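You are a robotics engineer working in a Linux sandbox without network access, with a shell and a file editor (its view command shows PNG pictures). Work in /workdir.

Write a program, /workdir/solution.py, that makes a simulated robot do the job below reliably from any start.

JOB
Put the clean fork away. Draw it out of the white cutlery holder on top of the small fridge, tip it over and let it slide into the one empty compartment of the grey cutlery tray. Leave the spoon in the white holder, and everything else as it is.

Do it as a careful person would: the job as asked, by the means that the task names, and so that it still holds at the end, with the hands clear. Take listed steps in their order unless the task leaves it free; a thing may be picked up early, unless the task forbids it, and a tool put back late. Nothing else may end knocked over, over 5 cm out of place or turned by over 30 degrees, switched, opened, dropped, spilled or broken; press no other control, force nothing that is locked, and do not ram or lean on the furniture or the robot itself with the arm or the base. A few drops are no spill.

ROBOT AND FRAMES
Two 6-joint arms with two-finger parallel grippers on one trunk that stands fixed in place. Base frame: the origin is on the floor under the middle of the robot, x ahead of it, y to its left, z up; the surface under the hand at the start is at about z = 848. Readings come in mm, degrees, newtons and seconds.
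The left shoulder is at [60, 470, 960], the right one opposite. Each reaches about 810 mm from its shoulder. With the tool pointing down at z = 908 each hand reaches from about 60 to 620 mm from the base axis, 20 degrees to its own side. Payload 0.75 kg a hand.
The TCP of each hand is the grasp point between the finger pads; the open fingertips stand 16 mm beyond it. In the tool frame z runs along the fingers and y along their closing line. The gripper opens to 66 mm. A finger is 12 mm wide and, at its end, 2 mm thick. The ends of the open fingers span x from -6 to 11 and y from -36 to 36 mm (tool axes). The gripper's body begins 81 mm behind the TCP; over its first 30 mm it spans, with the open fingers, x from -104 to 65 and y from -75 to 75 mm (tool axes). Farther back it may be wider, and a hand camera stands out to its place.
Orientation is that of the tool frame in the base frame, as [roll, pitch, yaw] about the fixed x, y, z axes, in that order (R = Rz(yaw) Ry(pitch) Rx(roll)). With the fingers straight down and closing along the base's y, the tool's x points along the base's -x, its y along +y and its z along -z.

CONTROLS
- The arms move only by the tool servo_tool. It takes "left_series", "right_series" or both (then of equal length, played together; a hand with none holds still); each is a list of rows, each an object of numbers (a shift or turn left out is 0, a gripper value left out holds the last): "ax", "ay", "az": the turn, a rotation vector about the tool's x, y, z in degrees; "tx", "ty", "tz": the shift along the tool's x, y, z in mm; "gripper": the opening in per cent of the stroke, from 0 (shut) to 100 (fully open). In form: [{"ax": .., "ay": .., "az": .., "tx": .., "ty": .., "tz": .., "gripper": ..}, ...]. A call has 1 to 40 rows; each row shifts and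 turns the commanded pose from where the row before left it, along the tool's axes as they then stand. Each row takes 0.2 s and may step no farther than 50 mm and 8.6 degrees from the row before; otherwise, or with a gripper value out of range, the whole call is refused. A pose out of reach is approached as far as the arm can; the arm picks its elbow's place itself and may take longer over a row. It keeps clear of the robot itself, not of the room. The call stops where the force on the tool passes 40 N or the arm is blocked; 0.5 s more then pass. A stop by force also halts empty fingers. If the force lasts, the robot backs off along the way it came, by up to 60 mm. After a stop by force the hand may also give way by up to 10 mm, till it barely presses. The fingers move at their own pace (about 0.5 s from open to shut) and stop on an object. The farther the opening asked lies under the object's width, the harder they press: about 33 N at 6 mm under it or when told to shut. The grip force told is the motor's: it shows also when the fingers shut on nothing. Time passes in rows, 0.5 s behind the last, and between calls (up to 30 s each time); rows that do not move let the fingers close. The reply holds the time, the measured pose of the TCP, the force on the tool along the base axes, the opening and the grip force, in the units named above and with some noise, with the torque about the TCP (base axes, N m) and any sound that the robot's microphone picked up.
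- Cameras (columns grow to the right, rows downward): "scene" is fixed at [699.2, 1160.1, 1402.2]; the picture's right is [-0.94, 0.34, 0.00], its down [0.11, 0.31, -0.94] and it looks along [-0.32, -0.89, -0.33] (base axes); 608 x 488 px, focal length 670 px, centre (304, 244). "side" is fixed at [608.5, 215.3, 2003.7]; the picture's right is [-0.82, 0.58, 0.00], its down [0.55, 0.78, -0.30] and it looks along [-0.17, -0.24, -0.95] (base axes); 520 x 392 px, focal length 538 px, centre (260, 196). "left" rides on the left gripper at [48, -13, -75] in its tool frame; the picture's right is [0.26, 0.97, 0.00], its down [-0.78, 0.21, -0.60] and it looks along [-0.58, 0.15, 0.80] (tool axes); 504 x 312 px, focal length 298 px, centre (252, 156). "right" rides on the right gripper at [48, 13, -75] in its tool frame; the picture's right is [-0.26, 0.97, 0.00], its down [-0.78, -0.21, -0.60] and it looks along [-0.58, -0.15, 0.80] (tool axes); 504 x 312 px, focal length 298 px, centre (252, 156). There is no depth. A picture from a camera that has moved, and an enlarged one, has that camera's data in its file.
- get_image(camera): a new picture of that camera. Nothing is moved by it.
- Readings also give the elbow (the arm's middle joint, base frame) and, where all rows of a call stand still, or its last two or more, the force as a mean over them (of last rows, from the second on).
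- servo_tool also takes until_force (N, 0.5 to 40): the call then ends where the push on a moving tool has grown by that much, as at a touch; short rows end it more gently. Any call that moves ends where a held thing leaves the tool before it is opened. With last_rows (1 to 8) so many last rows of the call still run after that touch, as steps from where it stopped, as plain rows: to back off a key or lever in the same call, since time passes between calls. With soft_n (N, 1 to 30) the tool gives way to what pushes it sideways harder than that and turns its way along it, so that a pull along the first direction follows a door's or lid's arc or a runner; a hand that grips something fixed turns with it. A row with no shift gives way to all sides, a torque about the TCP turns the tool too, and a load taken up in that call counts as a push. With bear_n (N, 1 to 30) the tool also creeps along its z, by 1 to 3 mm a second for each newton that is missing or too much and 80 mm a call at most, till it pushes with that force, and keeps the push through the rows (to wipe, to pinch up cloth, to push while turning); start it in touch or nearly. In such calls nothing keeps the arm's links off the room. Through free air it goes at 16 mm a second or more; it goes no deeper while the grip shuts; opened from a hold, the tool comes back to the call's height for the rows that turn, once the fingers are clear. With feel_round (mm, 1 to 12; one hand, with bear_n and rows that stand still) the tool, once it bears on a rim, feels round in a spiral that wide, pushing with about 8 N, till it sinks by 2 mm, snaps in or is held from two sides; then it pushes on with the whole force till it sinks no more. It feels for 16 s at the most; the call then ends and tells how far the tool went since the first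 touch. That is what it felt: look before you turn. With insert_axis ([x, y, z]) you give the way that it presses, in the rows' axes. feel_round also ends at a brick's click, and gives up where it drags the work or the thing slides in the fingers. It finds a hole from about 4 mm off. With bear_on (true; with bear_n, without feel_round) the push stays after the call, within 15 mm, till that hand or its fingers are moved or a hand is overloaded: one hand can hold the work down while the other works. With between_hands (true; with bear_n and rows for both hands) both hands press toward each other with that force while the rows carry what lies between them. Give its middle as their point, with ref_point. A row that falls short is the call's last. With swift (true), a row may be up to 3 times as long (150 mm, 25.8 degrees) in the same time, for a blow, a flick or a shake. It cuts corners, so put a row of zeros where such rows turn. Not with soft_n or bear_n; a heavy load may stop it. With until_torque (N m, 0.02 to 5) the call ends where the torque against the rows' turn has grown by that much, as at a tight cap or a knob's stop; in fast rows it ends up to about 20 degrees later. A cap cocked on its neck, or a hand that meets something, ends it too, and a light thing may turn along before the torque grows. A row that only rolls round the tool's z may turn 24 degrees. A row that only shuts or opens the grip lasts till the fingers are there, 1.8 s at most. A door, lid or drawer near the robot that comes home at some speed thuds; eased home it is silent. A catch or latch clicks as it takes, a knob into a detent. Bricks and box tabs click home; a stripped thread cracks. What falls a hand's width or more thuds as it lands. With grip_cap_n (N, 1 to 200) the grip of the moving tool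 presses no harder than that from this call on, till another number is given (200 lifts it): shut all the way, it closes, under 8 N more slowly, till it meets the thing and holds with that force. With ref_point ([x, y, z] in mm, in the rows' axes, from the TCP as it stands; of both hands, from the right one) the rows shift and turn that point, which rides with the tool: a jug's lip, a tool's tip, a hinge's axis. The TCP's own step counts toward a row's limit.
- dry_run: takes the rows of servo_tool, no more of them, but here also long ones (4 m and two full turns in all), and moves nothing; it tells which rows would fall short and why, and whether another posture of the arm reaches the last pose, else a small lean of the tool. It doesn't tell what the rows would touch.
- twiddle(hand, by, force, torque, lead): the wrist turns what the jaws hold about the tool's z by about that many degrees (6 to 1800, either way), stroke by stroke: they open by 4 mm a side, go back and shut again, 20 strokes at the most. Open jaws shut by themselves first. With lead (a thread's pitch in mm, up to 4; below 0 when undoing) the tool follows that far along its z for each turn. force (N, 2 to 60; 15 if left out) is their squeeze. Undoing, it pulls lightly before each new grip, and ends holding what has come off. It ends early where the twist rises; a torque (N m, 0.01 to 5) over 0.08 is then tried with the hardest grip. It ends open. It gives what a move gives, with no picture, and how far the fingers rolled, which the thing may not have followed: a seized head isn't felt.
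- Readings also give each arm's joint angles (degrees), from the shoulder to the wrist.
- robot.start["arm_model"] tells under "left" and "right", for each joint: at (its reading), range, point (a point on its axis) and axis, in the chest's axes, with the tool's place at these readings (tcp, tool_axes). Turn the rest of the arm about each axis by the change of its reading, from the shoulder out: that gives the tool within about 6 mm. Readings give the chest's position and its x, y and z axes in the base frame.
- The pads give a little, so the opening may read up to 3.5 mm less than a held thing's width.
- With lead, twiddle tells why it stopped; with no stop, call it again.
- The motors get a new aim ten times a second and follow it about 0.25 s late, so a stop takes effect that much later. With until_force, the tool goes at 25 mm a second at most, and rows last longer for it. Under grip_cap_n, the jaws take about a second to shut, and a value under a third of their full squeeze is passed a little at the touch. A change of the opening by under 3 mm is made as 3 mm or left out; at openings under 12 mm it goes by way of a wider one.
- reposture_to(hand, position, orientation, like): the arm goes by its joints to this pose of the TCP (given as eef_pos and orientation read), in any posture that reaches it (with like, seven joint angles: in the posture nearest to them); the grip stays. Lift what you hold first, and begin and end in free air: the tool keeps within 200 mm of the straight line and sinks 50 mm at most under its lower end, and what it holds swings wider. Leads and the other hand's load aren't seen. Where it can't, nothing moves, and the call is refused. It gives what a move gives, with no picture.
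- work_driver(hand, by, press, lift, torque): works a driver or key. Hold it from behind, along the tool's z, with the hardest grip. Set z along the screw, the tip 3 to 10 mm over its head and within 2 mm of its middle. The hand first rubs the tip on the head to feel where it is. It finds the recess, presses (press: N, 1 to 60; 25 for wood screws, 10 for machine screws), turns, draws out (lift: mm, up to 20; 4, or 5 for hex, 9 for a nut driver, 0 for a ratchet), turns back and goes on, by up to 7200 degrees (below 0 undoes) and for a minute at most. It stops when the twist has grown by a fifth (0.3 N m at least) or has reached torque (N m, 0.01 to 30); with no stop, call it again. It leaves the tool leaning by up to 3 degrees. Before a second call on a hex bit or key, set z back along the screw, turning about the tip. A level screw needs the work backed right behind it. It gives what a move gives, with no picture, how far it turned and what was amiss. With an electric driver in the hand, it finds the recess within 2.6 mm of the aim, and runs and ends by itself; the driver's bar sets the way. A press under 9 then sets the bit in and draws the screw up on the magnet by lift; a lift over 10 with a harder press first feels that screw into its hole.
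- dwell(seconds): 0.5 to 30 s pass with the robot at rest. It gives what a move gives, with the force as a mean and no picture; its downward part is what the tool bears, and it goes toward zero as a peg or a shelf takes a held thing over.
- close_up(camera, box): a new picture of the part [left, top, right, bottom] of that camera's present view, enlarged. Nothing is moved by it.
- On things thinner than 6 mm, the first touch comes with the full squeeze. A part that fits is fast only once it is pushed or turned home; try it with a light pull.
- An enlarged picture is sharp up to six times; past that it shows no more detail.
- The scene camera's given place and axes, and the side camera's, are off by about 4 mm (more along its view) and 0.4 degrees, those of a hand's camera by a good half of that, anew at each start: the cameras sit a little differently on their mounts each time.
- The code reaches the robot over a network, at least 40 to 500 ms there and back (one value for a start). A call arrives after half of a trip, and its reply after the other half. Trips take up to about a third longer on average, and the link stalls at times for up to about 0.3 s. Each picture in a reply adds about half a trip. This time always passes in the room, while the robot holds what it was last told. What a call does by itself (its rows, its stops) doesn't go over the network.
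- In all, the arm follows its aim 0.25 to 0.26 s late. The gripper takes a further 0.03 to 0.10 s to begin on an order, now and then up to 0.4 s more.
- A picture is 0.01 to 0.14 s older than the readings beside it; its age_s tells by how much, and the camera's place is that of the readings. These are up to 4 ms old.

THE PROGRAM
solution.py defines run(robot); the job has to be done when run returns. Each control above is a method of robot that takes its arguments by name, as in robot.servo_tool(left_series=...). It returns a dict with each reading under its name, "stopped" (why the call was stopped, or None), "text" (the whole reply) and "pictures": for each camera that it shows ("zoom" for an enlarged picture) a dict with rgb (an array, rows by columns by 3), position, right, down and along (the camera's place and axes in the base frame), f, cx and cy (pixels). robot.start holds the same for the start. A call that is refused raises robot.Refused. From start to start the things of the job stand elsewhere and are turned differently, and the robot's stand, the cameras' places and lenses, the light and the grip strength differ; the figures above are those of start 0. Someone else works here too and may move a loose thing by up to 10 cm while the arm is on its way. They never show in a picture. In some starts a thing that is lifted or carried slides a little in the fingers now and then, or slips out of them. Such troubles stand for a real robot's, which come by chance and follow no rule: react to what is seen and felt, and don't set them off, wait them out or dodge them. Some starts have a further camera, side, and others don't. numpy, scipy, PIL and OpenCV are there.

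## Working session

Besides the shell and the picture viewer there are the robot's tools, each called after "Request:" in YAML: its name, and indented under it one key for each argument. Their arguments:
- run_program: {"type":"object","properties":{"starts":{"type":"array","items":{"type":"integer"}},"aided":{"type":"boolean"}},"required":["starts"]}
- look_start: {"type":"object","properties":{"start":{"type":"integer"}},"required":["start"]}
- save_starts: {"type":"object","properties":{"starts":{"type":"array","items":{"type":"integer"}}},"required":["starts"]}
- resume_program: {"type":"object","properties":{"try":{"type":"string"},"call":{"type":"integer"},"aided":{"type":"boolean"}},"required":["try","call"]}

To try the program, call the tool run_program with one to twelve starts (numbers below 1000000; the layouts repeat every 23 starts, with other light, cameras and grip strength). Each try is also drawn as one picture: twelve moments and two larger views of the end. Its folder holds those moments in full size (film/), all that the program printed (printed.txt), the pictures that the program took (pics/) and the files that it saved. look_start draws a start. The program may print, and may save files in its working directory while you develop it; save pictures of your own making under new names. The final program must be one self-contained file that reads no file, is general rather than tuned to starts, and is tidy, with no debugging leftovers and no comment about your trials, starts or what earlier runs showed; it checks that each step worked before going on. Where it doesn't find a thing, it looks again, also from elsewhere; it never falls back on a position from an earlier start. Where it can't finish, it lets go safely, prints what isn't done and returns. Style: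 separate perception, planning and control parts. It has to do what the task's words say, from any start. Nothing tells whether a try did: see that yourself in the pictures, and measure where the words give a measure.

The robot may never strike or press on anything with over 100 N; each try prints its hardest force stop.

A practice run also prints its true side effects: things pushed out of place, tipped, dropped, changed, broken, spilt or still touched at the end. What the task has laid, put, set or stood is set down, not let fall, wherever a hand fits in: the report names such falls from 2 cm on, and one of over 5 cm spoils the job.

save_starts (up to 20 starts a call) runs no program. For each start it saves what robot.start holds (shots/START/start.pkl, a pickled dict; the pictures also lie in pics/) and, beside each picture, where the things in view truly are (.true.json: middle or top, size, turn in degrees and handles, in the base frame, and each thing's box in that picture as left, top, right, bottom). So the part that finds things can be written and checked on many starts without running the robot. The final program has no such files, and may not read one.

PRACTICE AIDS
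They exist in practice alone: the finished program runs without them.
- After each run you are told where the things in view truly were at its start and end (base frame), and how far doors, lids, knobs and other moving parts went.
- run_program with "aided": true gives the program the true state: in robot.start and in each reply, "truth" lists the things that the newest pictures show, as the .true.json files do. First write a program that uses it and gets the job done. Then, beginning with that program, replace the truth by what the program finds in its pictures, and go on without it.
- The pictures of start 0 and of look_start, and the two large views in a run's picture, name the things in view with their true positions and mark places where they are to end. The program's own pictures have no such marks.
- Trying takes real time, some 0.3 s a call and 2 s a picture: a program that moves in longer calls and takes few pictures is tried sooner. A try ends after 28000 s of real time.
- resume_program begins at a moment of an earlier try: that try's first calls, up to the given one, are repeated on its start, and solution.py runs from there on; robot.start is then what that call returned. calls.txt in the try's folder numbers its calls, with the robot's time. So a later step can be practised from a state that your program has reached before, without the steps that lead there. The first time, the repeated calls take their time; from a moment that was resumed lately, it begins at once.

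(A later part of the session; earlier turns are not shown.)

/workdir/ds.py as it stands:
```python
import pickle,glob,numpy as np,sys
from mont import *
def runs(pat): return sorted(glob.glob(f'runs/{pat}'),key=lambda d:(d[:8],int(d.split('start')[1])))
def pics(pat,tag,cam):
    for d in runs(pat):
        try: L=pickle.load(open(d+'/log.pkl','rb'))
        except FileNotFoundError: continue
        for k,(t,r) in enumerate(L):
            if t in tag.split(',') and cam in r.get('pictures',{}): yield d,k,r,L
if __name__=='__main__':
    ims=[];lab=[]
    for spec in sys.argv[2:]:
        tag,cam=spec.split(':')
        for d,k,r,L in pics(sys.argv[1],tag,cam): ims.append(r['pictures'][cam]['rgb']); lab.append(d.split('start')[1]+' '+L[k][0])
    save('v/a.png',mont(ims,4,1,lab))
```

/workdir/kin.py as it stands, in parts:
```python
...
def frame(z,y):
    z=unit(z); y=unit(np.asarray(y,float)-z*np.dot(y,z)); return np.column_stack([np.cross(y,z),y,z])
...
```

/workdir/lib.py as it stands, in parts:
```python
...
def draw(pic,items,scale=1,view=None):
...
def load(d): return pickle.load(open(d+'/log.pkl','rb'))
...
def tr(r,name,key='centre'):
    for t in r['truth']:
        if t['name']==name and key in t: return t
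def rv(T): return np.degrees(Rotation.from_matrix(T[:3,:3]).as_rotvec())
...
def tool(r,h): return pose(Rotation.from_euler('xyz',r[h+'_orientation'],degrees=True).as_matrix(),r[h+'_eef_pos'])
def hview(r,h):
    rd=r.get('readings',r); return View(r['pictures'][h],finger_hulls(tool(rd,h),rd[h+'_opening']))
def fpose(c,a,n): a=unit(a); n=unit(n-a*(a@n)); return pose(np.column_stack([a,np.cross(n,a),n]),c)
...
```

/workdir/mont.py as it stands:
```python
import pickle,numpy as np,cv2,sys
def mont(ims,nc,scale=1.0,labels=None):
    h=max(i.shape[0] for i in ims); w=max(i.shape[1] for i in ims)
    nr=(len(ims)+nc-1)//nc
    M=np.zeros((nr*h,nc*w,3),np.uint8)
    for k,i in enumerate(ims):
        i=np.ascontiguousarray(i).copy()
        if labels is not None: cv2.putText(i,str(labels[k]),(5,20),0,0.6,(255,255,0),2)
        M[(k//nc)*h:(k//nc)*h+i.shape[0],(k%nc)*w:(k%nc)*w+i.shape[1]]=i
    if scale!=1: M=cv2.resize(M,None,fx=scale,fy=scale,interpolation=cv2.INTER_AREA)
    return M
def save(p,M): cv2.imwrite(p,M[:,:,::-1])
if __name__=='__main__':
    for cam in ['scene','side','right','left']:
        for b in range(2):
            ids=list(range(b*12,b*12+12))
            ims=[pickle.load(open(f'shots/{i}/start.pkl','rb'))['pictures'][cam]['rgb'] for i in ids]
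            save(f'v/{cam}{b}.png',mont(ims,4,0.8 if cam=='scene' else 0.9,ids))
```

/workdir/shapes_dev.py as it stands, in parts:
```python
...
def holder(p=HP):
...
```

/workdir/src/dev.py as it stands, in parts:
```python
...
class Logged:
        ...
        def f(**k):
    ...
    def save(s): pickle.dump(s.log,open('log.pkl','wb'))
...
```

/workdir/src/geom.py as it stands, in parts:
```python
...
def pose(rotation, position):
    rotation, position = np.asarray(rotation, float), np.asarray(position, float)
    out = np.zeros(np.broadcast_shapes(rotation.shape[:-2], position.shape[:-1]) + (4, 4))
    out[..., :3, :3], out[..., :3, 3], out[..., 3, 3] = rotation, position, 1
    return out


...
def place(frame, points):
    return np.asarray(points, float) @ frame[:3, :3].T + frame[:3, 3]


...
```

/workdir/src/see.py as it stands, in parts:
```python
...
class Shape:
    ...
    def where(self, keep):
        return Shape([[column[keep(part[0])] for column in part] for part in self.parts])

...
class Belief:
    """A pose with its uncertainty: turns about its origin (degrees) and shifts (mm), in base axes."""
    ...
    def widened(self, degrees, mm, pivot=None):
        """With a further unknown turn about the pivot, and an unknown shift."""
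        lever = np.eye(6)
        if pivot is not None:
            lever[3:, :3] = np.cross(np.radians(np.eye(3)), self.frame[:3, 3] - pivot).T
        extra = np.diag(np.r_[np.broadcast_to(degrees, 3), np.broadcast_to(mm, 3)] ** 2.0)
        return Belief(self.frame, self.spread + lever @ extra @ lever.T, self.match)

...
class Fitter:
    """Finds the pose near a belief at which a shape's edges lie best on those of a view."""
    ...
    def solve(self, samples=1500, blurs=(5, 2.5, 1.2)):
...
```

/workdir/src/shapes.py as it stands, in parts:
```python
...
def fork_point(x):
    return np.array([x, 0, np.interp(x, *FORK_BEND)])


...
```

```bash
cd /workdir; cat > t17.py <<'E'
from lib import *
import sys
ims=[];lab=[]
TINES=FORK.where(lambda p:p[:,0]>34)
out={}
for d,k,r,L in pics('009*','survey','left'):
    b=Belief(pose(np.eye(3),(580,80,850)),[1,1,8,70,70,2]); row=[]
    for tag,r in L:
        if tag not in('survey','L110','L45','L0') or 'left' not in r.get('pictures',{}): continue
        v=hview(r,'left'); piv=v.eye-60*v.camera[:3,2]
        if tag=='survey': b1=b.widened(2.5,6,piv); f=Fitter(v,HOLDER,b1).solve(samples=8000,blurs=(9,5,2.5,1.2))
        else: b1=b.widened(*((2.5,6) if tag=='L110' else (1.5,3)),piv); f=Fitter(v,HOLDER,b1).solve(samples=3000,blurs=(9,5,2.5,1.2))
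        t=tr(r,'cutlery holder') or t
        fb=Belief(f.frame@fpose((-6,26,97),(-.4,.14,.9),(.9,0,.4)),[6,6,8,4,4,2])
        g=Fitter(v,TINES,fb).solve()
        rel=np.linalg.inv(f.frame)@g.frame
        print(d[-7:],'%6s m %.2f'%(tag,f.match),'err',place(f.frame,[0,24,134])-[t['centre'][0],t['centre'][1]+24,984],rv(f.frame),'step',place(f.frame,[0,24,134])-place(b.frame,[0,24,134]),' fork m %.2f'%g.match,place(rel,fork_point(64)),np.round(rel[:3,0]*10),np.round(rel[:3,2]*10))
        b=f; out[d,tag]=f,g
        ims.append(draw(r['pictures']['left'],[(HOLDER,f.frame),(TINES,g.frame)],1,v)); lab.append(d[-2:])
pickle.dump({k:[(x.frame,x.spread,x.match) for x in v] for k,v in out.items()},open('v/holder.pkl','wb'))
save('v/a.png',mont(ims[:24],4,1,lab));save('v/b.png',mont(ims[24:],4,1,lab[24:]))
E
python3 t17.py
```

```text
_start0 survey m 0.42 err [ -5.2   3.4 -14.3] [-2.5  3.6  3.8] step [-49.2  33.4 -14.3]  fork m 0.12 [-35.7  35.6 153.1] [-4.  1.  9.] [ 9. -0.  4.]
_start0   L110 m 0.39 err [ 5.9  2.3 14.7] [-4.9  2.5  3.3] step [11.1 -1.2 28.9]  fork m 0.24 [-33.   31.5 154.1] [-4.  1.  9.] [ 9. -1.  4.]
_start0    L45 m 0.36 err [ 9.4  9.1 13.1] [-3.8  3.3  2.8] step [ 3.5  6.8 -1.6]  fork m 0.27 [-33.9  34.3 153.4] [-4.  1.  9.] [ 9. -0.  4.]
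_start0     L0 m 0.37 err [ 8.2  9.6 10.5] [-3.6  3.8  2.8] step [-1.2  0.6 -2.6]  fork m 0.17 [-33.8  35.4 154.2] [-4.  2.  9.] [9. 0. 4.]
_start1 survey m 0.44 err [ -5.4   4.7 -13.9] [-1.6  3.3  2.9] step [-57.4  34.7 -13.9]  fork m 0.13 [-36.4  30.8 153.2] [-4.  1.  9.] [9. 0. 4.]
_start1   L110 m 0.40 err [ 7.3  4.3 18.2] [-4.5  0.8  1.9] step [12.7 -0.4 32.1]  fork m 0.18 [-32.9  31.6 154.6] [-4.  1.  9.] [ 9. -0.  4.]
_start1    L45 m 0.39 err [ 9.8  9.2 14.9] [-3.5  1.7  1.7] step [ 2.5  4.9 -3.4]  fork m 0.27 [-34.2  30.7 154.2] [-4.  1.  9.] [9. 0. 4.]
_start1     L0 m 0.39 err [ 8.2 10.5 12.5] [-3.2  1.9  2.4] step [-1.6  1.4 -2.4]  fork m 0.19 [-31.9  36.  152.4] [-4.  2.  9.] [9. 0. 4.]
_start2 survey m 0.41 err [6.6 6.4 1.1] [-1.1 -0.2  3.3] step [-58.4 -13.6   1.1]  fork m 0.13 [-34.2  33.3 153.7] [-4.  1.  9.] [9. 0. 4.]
_start2   L110 m 0.37 err [-5.6  1.6 -5.5] [-0.4  2.1  2.1] step [-12.2  -4.8  -6.6]  fork m 0.15 [-34.7  33.3 154.2] [-4.  1.  9.] [ 9. -1.  4.]
_start2    L45 m 0.37 err [-5.8  1.5 -3.4] [0.5 2.1 1.1] step [-0.2 -0.1  2. ]  fork m 0.17 [-34.8  31.9 154.3] [-4.  1.  9.] [ 9. -1.  4.]
_start2     L0 m 0.38 err [-5.4  1.5 -1.2] [0.8 2.2 0.6] step [0.3 0.  2.2]  fork m 0.16 [-33.9  36.6 154.1] [-4.  2.  9.] [ 9. -1.  4.]
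_start3 survey m 0.35 err [ 8.5 -4.9 -2.3] [-2.2  0.3  0.8] step [38.5 62.1 -2.3]  fork m 0.21 [-34.8  39.4 152.4] [-4.  2.  9.] [ 9. -0.  4.]
_start3   L110 m 0.38 err [ -0.4   3.8 -11.1] [-3.4 -1.5 -1.1] step [-8.9  8.7 -8.8]  fork m 0.25 [-34.8  34.3 153.4] [-4.  1.  9.] [ 9. -1.  4.]
_start3    L45 m 0.36 err [ -1.6   2.9 -10.5] [-4.1 -1.7 -1.4] step [-1.2 -1.   0.6]  fork m 0.23 [-36.   34.2 154.6] [-4.  1.  9.] [ 9. -1.  4.]
_start3     L0 m 0.31 err [-1.8  2.8 -9.5] [-3.8 -1.8 -1. ] step [-0.2 -0.1  1.1]  fork m 0.21 [-33.8  34.5 153.3] [-4.  2.  9.] [ 9. -0.  4.]
_start4 survey m 0.46 err [  9.7  11.9 -15.5] [0.2 2.1 3.2] step [-32.3  -8.1 -15.5]  fork m 0.22 [-35.5  35.4 152.6] [-4.  1.  9.] [9. 0. 4.]
_start4   L110 m 0.45 err [-6.5 -6.1 -3.4] [-1.8  2.9 -1.2] step [-16.2 -18.   12.2]  fork m 0.25 [-34.6  32.9 154.3] [-4.  1.  9.] [ 9. -0.  4.]
_start4    L45 m 0.40 err [-2.3 -5.3 -2.5] [-1.5  2.7 -1.6] step [4.2 0.8 0.8]  fork m 0.16 [-35.2  32.  155.1] [-3.  1.  9.] [ 9. -0.  4.]
_start4     L0 m 0.35 err [-1.2 -4.3 -2.6] [-1.3  3.  -1.3] step [ 1.1  1.  -0.1]  fork m 0.20 [-34.2  35.9 153.3] [-4.  2.  9.] [ 9. -0.  4.]
_start5 survey m 0.38 err [ -1.7   5.7 -23.8] [0.1 3.7 1.9] step [ 63.3 -14.3 -23.8]  fork m 0.13 [-34.6  34.3 153.5] [-4.  1.  9.] [9. 1. 4.]
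_start5   L110 m 0.39 err [-0.5 -3.7 10.3] [-3.3  1.  -2.1] step [ 1.2 -9.4 34.1]  fork m 0.23 [-35.1  31.  153.8] [-4.  1.  9.] [9. 0. 4.]
_start5    L45 m 0.33 err [ 2.3 -0.1 10.2] [-2.6  1.1 -1.5] step [ 2.8  3.6 -0.1]  fork m 0.24 [-34.5  34.3 153.8] [-4.  1.  9.] [9. 0. 4.]
_start5     L0 m 0.34 err [3.6 1.6 7.5] [-2.6  1.2 -1.5] step [ 1.3  1.7 -2.6]  fork m 0.19 [-34.4  33.  154.4] [-4.  1.  9.] [ 9. -0.  4.]
_start6 survey m 0.45 err [ -4.5  -9.2 -10.2] [-0.4  1.4 -2.1] step [-66.5 -29.2 -10.2]  fork m 0.17 [-36.3  36.6 152.3] [-4.  1.  9.] [9. 0. 4.]
_start6   L110 m 0.39 err [ 9.  -6.1  9.6] [-2.7 -2.8 -0.8] step [13.6  3.1 19.8]  fork m 0.18 [-36.2  33.1 155.2] [-4.  1.  9.] [ 9. -0.  4.]
_start6    L45 m 0.34 err [ 8.3 -1.7  8.9] [-2.1 -2.8 -0.5] step [-0.8  4.5 -0.6]  fork m 0.20 [-34.9  36.  153.7] [-4.  2.  9.] [ 9. -0.  4.]
_start6     L0 m 0.34 err [ 7.5 -0.6  7.1] [-2.3 -2.8 -0.5] step [-0.8  1.1 -1.9]  fork m 0.20 [-35.5  34.7 154.2] [-4.  1.  9.] [ 9. -1.  4.]
_start7 survey m 0.38 err [ 9.5  3.1 -9. ] [-2.1  1.1  0.5] step [39.5 69.1 -9. ]  fork m 0.08 [-35.6  24.3 154.1] [-4.  0.  9.] [9. 0. 4.]
_start7   L110 m 0.33 err [ -1.3   3.3 -11.5] [-3.4 -0.7 -1.5] step [-10.9   0.2  -2.5]  fork m 0.20 [-34.8  36.5 154. ] [-4.  2.  9.] [ 9. -1.  4.]
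_start7    L45 m 0.31 err [-1.2  2.  -9.3] [-4.2 -2.  -2.1] step [ 0.1 -1.3  2.3]  fork m 0.20 [-35.1  35.8 154.1] [-4.  2.  9.] [ 9. -1.  4.]
_start7     L0 m 0.31 err [ 0.1  2.7 -7.7] [-3.9 -1.6 -2.4] step [1.3 0.7 1.5]  fork m 0.21 [-33.5  36.3 153.1] [-4.  2.  9.] [9. 0. 4.]
_start8 survey m 0.37 err [  1.  -10.2   9.7] [-1.7 -1.2  0. ] step [66.  19.8  9.7]  fork m 0.10 [-35.2  30.9 153.7] [-4.  1.  9.] [9. 0. 4.]
_start8   L110 m 0.41 err [5.7 1.8 0.7] [-0.6 -2.   0.1] step [ 4.7 12.  -9. ]  fork m 0.14 [-34.3  38.3 154. ] [-4.  2.  9.] [9. 1. 3.]
_start8    L45 m 0.38 err [4.3 3.7 1.2] [-0.6 -1.8  0.1] step [-1.5  1.9  0.5]  fork m 0.20 [-35.7  33.2 154.6] [-4.  1.  9.] [ 9. -1.  4.]
_start8     L0 m 0.36 err [3.  4.1 1.5] [-0.6 -1.4  0.6] step [-1.2  0.4  0.3]  fork m 0.24 [-34.6  34.  152.8] [-4.  1.  9.] [ 9. -0.  4.]
_start9 survey m 0.36 err [  2.1  -6.5 -11.1] [ 1.1  0.9 -1.7] step [  2.1 -26.5 -11.1]  fork m 0.12 [-34.5  35.4 153.7] [-4.  2.  9.] [9. 0. 4.]
_start9   L110 m 0.37 err [ 0.7 -4.   0.1] [-0.5 -1.6 -2.4] step [-1.4  2.5 11.1]  fork m 0.22 [-36.   29.1 155.2] [-4.  1.  9.] [9. 0. 4.]
_start9    L45 m 0.31 err [ 1.1 -2.9  2.4] [ 0.1 -1.9 -2.5] step [0.4 1.1 2.3]  fork m 0.20 [-34.3  40.5 152.7] [-4.  2.  9.] [9. 0. 4.]
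_start9     L0 m 0.29 err [ 1.1 -2.   1.6] [ 0.2 -2.6 -1.9] step [ 0.1  0.9 -0.8]  fork m 0.19 [-34.2  34.3 154.4] [-4.  2.  9.] [ 9. -1.  4.]
start10 survey m 0.32 err [-16.5  -1.3  -2.5] [-0.9 -0.7 -3.2] step [ 13.5 -64.3  -2.5]  fork m 0.15 [-34.9  31.5 153.3] [-4.  1.  9.] [9. 1. 4.]
start10   L110 m 0.39 err [ 2.8 -0.4  9.9] [-2.5 -1.7 -0.4] step [19.2  0.9 12.5]  fork m 0.17 [-33.   38.1 154.3] [-4.  2.  9.] [9. 0. 4.]
start10    L45 m 0.36 err [3.5 3.1 8. ] [-1.8 -1.5 -1. ] step [ 0.8  3.5 -1.9]  fork m 0.21 [-36.2  29.5 155. ] [-4.  1.  9.] [ 9. -1.  4.]
start10     L0 m 0.33 err [3.2 4.7 6.6] [-2.  -1.4 -0.9] step [-0.4  1.6 -1.4]  fork m 0.19 [-33.8  34.3 153.1] [-4.  2.  9.] [ 9. -1.  4.]
start11 survey m 0.39 err [14.3 -6.5  3.6] [ 0.8 -1.6  0.6] step [ 41.3 -76.5   3.6]  fork m 0.18 [-34.3  36.5 152.8] [-4.  1.  9.] [9. 1. 4.]
start11   L110 m 0.44 err [ -0.9  -1.8 -12.7] [ 2.3 -0.8 -0. ] step [-15.2   4.7 -16.3]  fork m 0.17 [-35.3  32.4 154.9] [-4.  1.  9.] [ 9. -0.  4.]
start11    L45 m 0.43 err [ -3.  -4. -10.] [ 2.1 -0.9 -0. ] step [-2.1 -2.1  2.7]  fork m 0.22 [-35.9  30.  154. ] [-4.  1.  9.] [ 9. -0.  4.]
start11     L0 m 0.40 err [-2.7 -4.2 -7.3] [ 2.2 -0.9  0.3] step [ 0.2 -0.3  2.6]  fork m 0.22 [-34.8  34.5 153.8] [-4.  1.  9.] [9. 0. 4.]
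```

View /workdir/v/a.png

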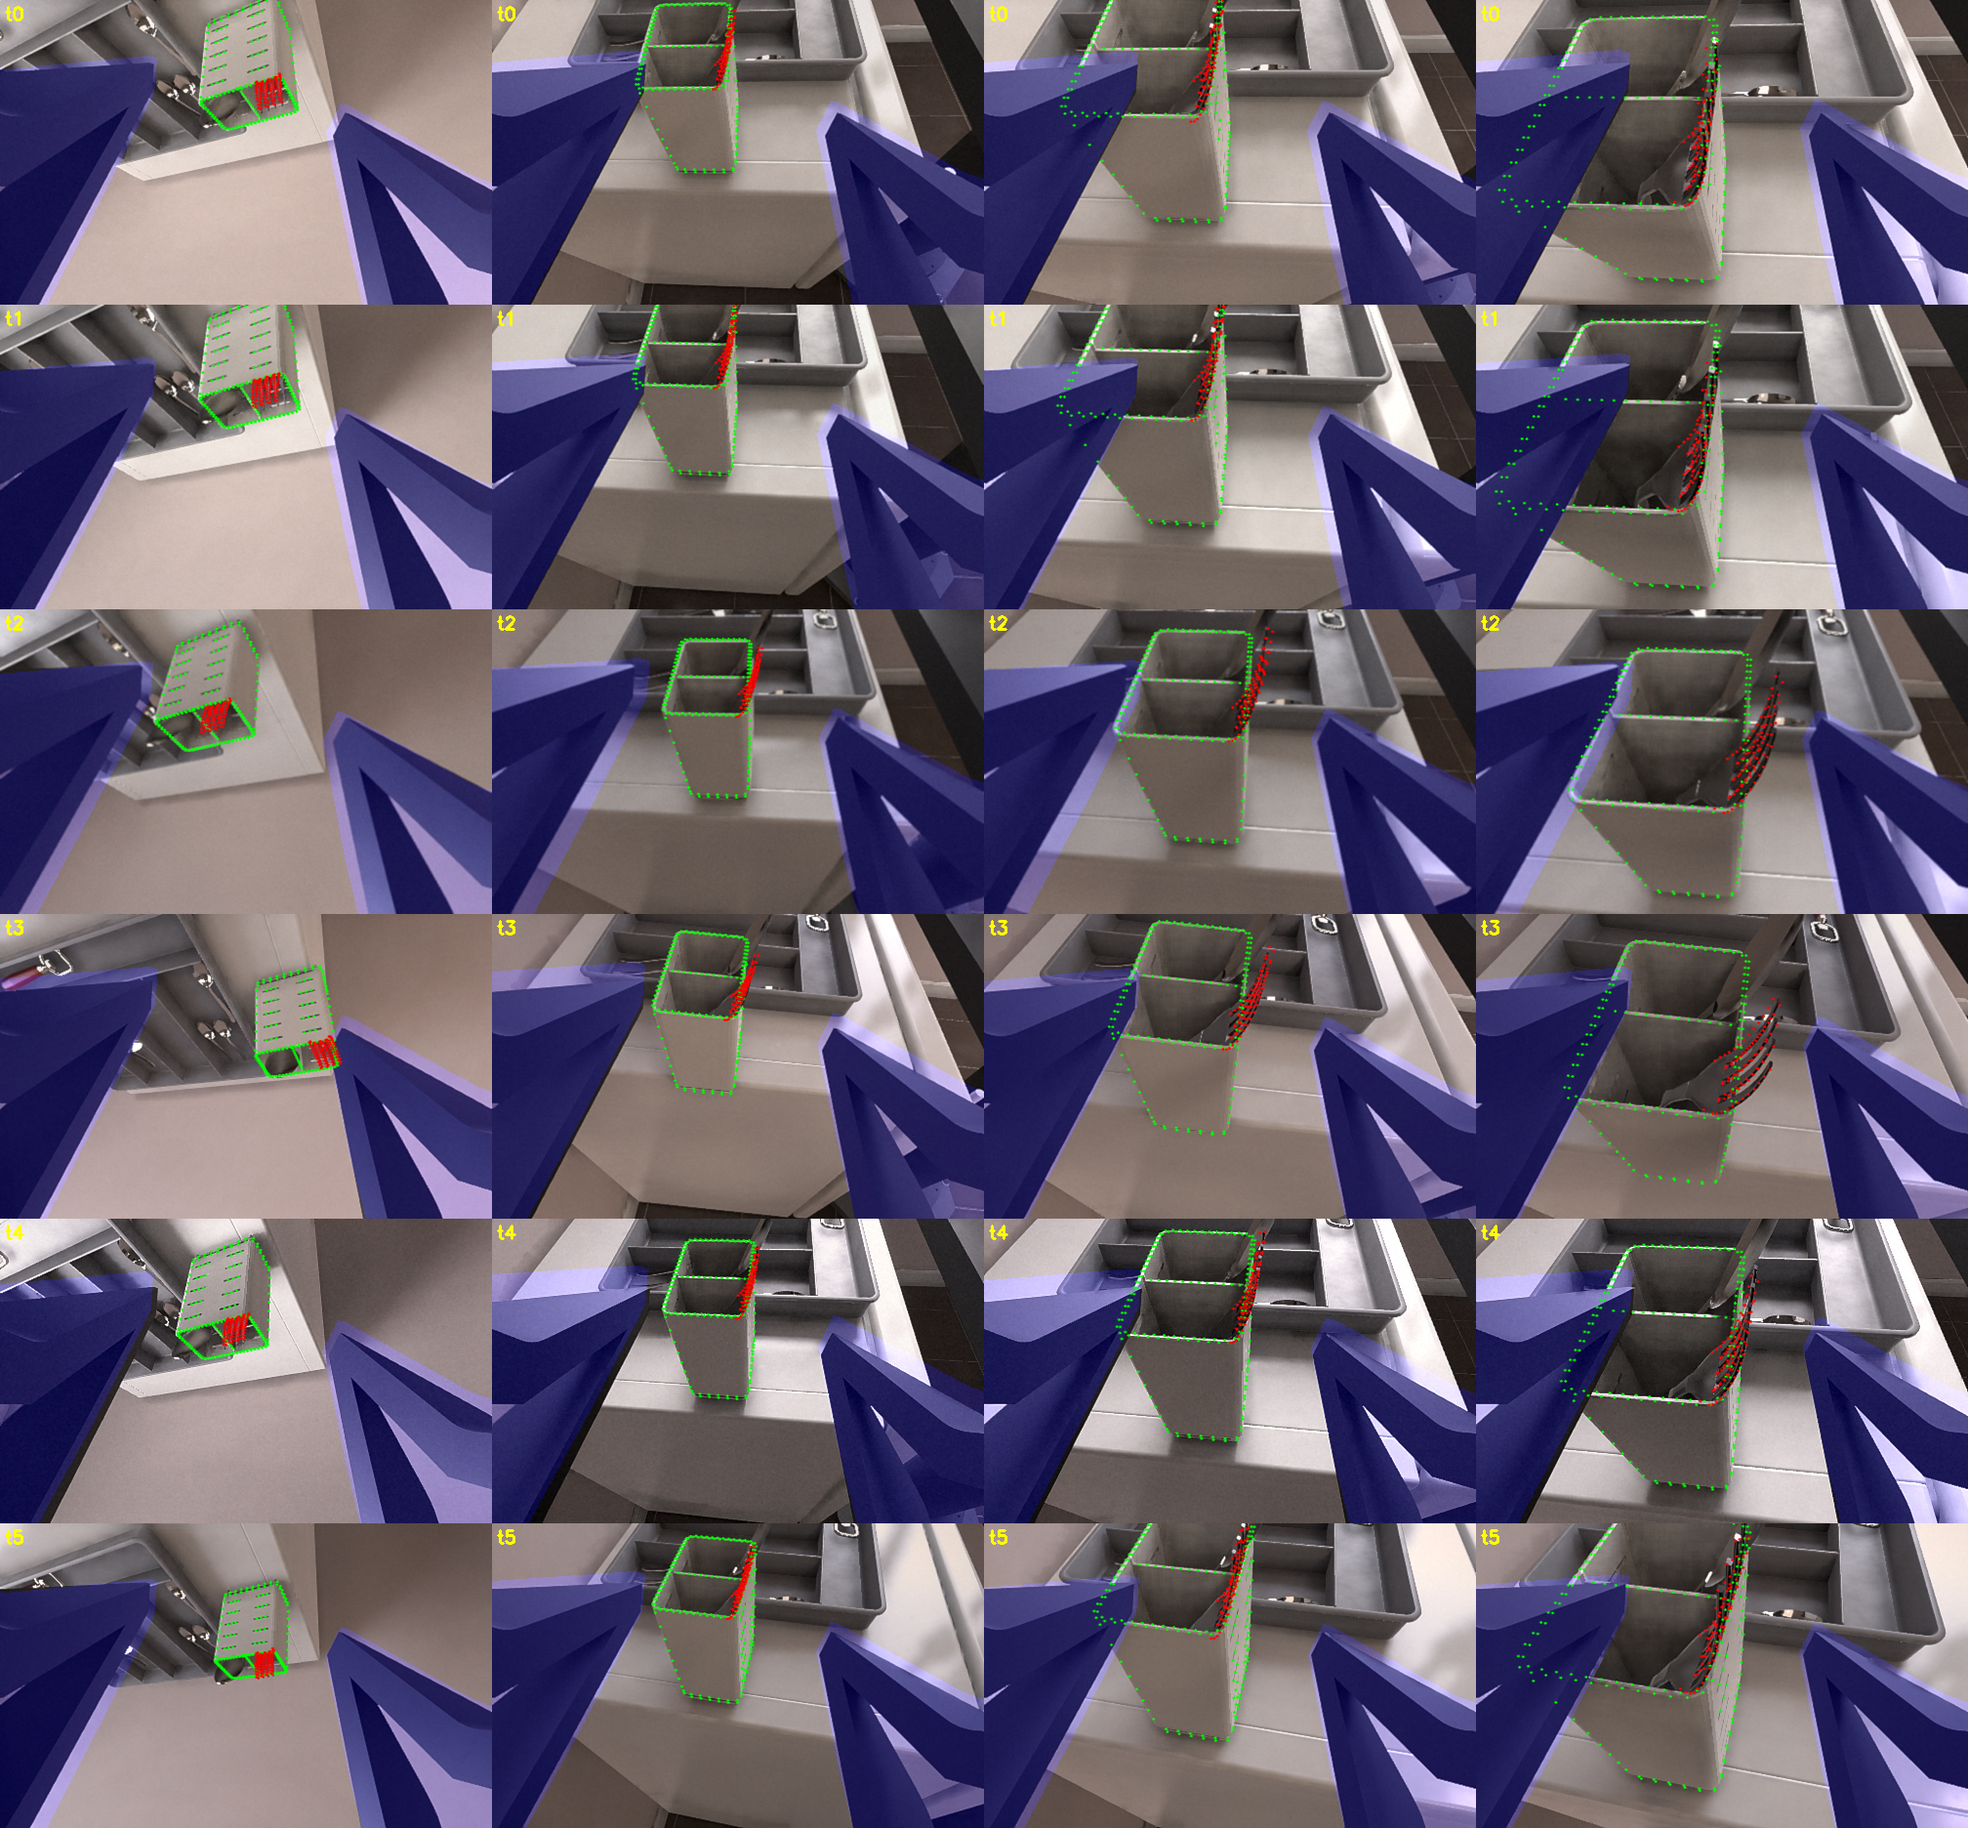

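```bash
cd /workdir; cat > t18.py <<'E'
from lib import *
import sys
ims=[];lab=[]
H=pickle.load(open('v/holder.pkl','rb'))
BODY=FORK.where(lambda p:p[:,0]<50)
for d,k,r,L in pics('009*','survey','left'):
    inhand=None;b=None
    for tag,r in L:
        if tag=='L0' and r.get('pictures'): inhand=np.linalg.inv(tool(r['readings'],'left'))@H[d,'L0'][1][0]
        if tag not in('Ra','Rb','Rpre','Rin') or 'right' not in r.get('pictures',{}): continue
        v=hview(r,'right'); piv=v.eye-60*v.camera[:3,2]; TL=tool(r['readings'],'left')
        F0=TL@inhand
        if b is None:
            b=Belief(F0,[.1]*6).widened(5,10,TL[:3,3]).widened(2.5,6,piv)
            f=Fitter(v,BODY,b).solve(samples=8000,blurs=(9,5,2.5,1.2))
        else: f=Fitter(v,BODY,b.widened(1.5,3,piv)).solve(samples=3000,blurs=(5,2.5,1.2))
        print(d[-7:],'%5s m %.2f'%(tag,f.match),'off',place(f.frame,fork_point(-40))-place(F0,fork_point(-40)),rv(f.frame@np.linalg.inv(F0)),np.sqrt(np.diag(f.spread)), 'inR',place(np.linalg.inv(tool(r['readings'],'right'))@f.frame,fork_point(-40)))
        b=f
        ims.append(draw(r['pictures']['right'],[(BODY,f.frame)],1,v)); lab.append(d[-2:])
save('v/a.png',mont(ims[:20],4,1,lab));save('v/b.png',mont(ims[20:],4,1,lab[20:]))
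E
python3 t18.py
```

```text
_start0    Ra m 0.20 off [ 7.8 -7.5  9.8] [-1.5 -1.6  2.8] [3.4 3.9 4.7 4.7 8.9 8.1] inR [-56.7 -48.7  71.7]
_start0    Rb m 0.22 off [ 3.3  1.1 -4.8] [-4.  -2.   6.4] [1.4 1.5 2.6 0.7 5.8 4.2] inR [-45.4  25.6  78.2]
_start0  Rpre m 0.13 off [ 2.1 -0.4 -2.4] [-1.6 -0.3  7.2] [1.2 1.2 2.1 0.9 3.9 2.7] inR [-16.9  -6.6  37.1]
_start0   Rin m 0.12 off [ 2.9  3.9 -7.3] [-0.8  2.   7.3] [1.1 1.2 2.1 1.1 2.9 3.4] inR [-10.6  -9.8 -13.6]
_start1    Ra m 0.29 off [-1.6  4.8  6.3] [ 2.8 -4.9 -3.1] [2.4 2.1 3.8 3.1 7.5 5.4] inR [-52.5 -50.   90.4]
_start1    Rb m 0.25 off [-14.2   2.7   1.9] [ 2.1 -7.5 -4.3] [1.5 1.1 2.2 1.  5.3 4.2] inR [-51.7  28.   85.8]
_start1  Rpre m 0.23 off [-7.1 -1.7 -1.6] [ 1.9 -6.7 -5.5] [1.3 1.1 1.8 1.2 4.1 2.9] inR [-21.8 -10.9  41.8]
_start1   Rin m 0.25 off [-7.5 -4.6  0.3] [ 3.7 -7.  -5.8] [0.9 1.  1.7 1.1 2.5 2.7] inR [-23.1 -10.1   2.8]
_start2    Ra m 0.33 off [22.4  5.5 -7.3] [-2.5 -5.5  3.1] [2.7 1.4 3.1 1.8 7.1 3.5] inR [-15.3 -25.8  80.6]
_start2    Rb m 0.27 off [22.8  8.8 -6.7] [-1.9 -3.5  6.8] [1.5 0.9 1.8 0.9 4.4 2.8] inR [-16.2  37.8  81.7]
_start2  Rpre m 0.27 off [22.8  8.8 -4. ] [-0.8 -5.1  5.1] [1.4 0.8 1.4 0.5 4.5 2.8] inR [ 5.6  7.7 42.4]
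_start2   Rin m 0.30 off [21.8 10.1 -0.6] [ 0.  -5.8  4.2] [1.2 0.6 1.3 0.4 3.5 2.8] inR [5.7 7.9 8.3]
_start3    Ra m 0.30 off [-6.5  9.  -4.5] [-1.5  8.6 -1.6] [2.6 1.4 2.8 1.8 8.  4.2] inR [-19.7 -21.6  80.8]
_start3    Rb m 0.26 off [-7.4 13.5  0.4] [-1.  11.2  2.7] [1.4 1.  1.8 0.9 4.3 2.9] inR [-25.1  43.1  83. ]
_start3  Rpre m 0.28 off [-6.5 12.5 -1.6] [-0.7  9.8  1.4] [1.4 0.9 1.4 0.4 4.4 2.8] inR [ 1.3 11.2 41.8]
_start3   Rin m 0.25 off [-5.5 14.3  0.2] [ 0.1  8.2 -0.9] [1.3 0.7 1.1 0.3 3.9 3.2] inR [ 2.9 12.4  8.5]
_start4    Ra m 0.25 off [ 4.2  6.6 -9.7] [ 0.6 -3.7  1.6] [2.7 1.4 3.2 1.8 7.7 3.9] inR [-14.8 -20.6  75.6]
_start4    Rb m 0.24 off [ 6.  16.9 -5.3] [ 3.7 -2.1  8. ] [1.5 1.  2.  1.1 4.7 3.1] inR [-21.1  40.9  84. ]
_start4  Rpre m 0.28 off [ 7.  16.4 -5.3] [ 3.4 -3.5  5.3] [1.4 0.8 1.6 0.5 4.8 3. ] inR [ 5.  10.6 43.8]
_start4   Rin m 0.28 off [ 7.9 14.5 -5.7] [ 2.7 -4.1  4. ] [1.3 0.7 1.4 0.4 3.9 3.1] inR [5.8 9.3 7.2]
_start5    Ra m 0.20 off [ 2.4  6.3 -2.4] [ 4.6  3.9 -1.4] [3.6 1.8 3.1 2.5 8.3 6. ] inR [-40.2 -33.4  86.6]
_start5    Rb m 0.23 off [ 3.4 27.  -7.6] [7.6 2.5 4.9] [2.  0.9 2.3 0.8 6.  3.9] inR [-39.9  29.6 103.9]
_start5  Rpre m 0.21 off [ 5.  28.4 -7.3] [8.3 5.1 5.2] [1.9 0.7 1.7 0.8 5.4 3.4] inR [-13.2  -2.9  65.6]
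_start5   Rin m 0.20 off [ 5.  27.8 -5.7] [10.9  4.5  3.2] [1.8 0.7 1.5 1.  3.7 3.1] inR [-16.   -7.8  16.3]
_start6    Ra m 0.28 off [-26.4  12.  -16.3] [-0.6  2.7 -5.2] [3.  1.4 2.6 1.9 8.4 4. ] inR [-17.3 -21.9  88.4]
_start6    Rb m 0.13 off [-23.   14.5 -11.8] [ 1.8  2.  -5.2] [1.8 1.3 2.3 1.2 5.  3.6] inR [-24.6  38.   89.4]
_start6  Rpre m 0.20 off [-21.9  17.7 -10.9] [ 2.   2.7 -3. ] [1.6 1.1 1.8 0.6 5.2 3.2] inR [ 1.6  7.3 52. ]
_start6   Rin m 0.25 off [-21.7  15.3 -14.4] [1.4 4.  0.5] [1.5 0.8 1.4 0.5 4.3 3.3] inR [ 6.7  4.1 14.3]
_start7    Ra m 0.30 off [-0.3 -3.1 11.4] [ 3.2  5.1 -0.5] [2.3 1.5 3.2 2.1 7.  4.5] inR [-33.4 -29.5  73.1]
_start7    Rb m 0.20 off [-2.6 -1.  13.4] [3.1 7.7 4.4] [1.3 1.  2.  0.9 4.1 3.2] inR [-37.3  36.3  71.5]
_start7  Rpre m 0.30 off [-0.1 -1.1  9.9] [3.  6.4 2. ] [1.1 0.8 1.5 0.5 3.  1.9] inR [-7.9  2.6 31.5]
_start7   Rin m 0.32 off [ 1.5 -1.4  9.7] [2.1 6.7 2.7] [0.8 0.6 1.4 0.5 1.7 1.3] inR [-6.2  2.4 -3.9]
_start8    Ra m 0.27 off [-11.    8.3  -3.1] [-0.1  3.2 -7.4] [2.9 1.5 2.9 2.2 8.3 4.6] inR [-29.4 -29.2  88.9]
_start8    Rb m 0.14 off [-12.3   9.7  -4.6] [ 0.3  3.4 -5.6] [1.6 1.3 2.4 1.  4.9 3.5] inR [-30.2  35.7  86.1]
_start8  Rpre m 0.24 off [-11.3   3.7  -7.3] [ 0.5  5.  -2.6] [1.4 0.9 1.6 0.6 4.7 3.2] inR [-2.6  4.1 41.4]
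_start8   Rin m 0.23 off [-11.3  -1.8  -9.8] [ 0.8  5.2 -1.3] [1.2 0.7 1.4 0.4 3.5 3.1] inR [ 5.9  5.7 -0.3]
_start9    Ra m 0.31 off [ 2.7 -2.3  3.5] [3.1 9.8 1.2] [2.5 1.4 3.  2.5 6.9 4.5] inR [-32.3 -37.9  68.6]
_start9    Rb m 0.20 off [ 1.5 -0.5  6. ] [ 4.2 10.9  5.1] [1.3 0.9 2.  0.7 3.9 3. ] inR [-37.2  29.1  68.6]
_start9  Rpre m 0.31 off [0.6 0.6 3.1] [ 3.7 10.   3.5] [1.2 0.7 1.5 0.7 3.4 2.7] inR [-8.  -2.4 29.5]
_start9   Rin m 0.31 off [0.9 1.7 2.8] [3.7 9.8 3.3] [1.1 0.6 1.4 0.5 2.  1.8] inR [-5.9 -1.6 -2.1]
start10    Ra m 0.25 off [-9.  -5.7 -0.1] [ 4.3  6.7 -4.5] [2.8 1.5 3.  2.7 7.5 4.9] inR [-35.2 -39.3  72.6]
start10    Rb m 0.19 off [-10.4  -4.9   1.2] [ 5.1  8.3 -0.9] [1.4 0.9 2.  0.7 4.  3.1] inR [-38.6  26.1  72.5]
start10  Rpre m 0.25 off [-10.8  -2.3   1.5] [ 5.9  7.9 -1.8] [1.3 0.7 1.5 0.7 3.4 2.7] inR [-16.4  -3.7  33.3]
start10   Rin m 0.26 off [-12.2  -0.1   3.6] [ 6.4  7.5 -2.2] [1.2 0.6 1.3 0.6 2.2 2. ] inR [-11.4  -2.6  -0.5]
start11    Ra m 0.30 off [10.9  5.6  1.5] [-2.9 -0.3 -8.8] [3.  1.4 2.7 1.9 8.  4.5] inR [-23.5 -23.1  79.7]
start11    Rb m 0.22 off [ 9.4 12.4  7.2] [-2.5  2.  -3.6] [1.6 1.  2.  1.  4.7 3.3] inR [-30.8  39.2  81.6]
start11  Rpre m 0.28 off [10.3 11.6  6.4] [-1.5  0.6 -4.6] [1.5 0.7 1.4 0.4 4.6 3.2] inR [-0.1 10.  41.5]
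start11   Rin m 0.24 off [10.4 10.9  7.6] [-0.5 -0.9 -6. ] [1.3 0.7 1.2 0.4 3.8 3.2] inR [3.3 6.9 7.5]
```

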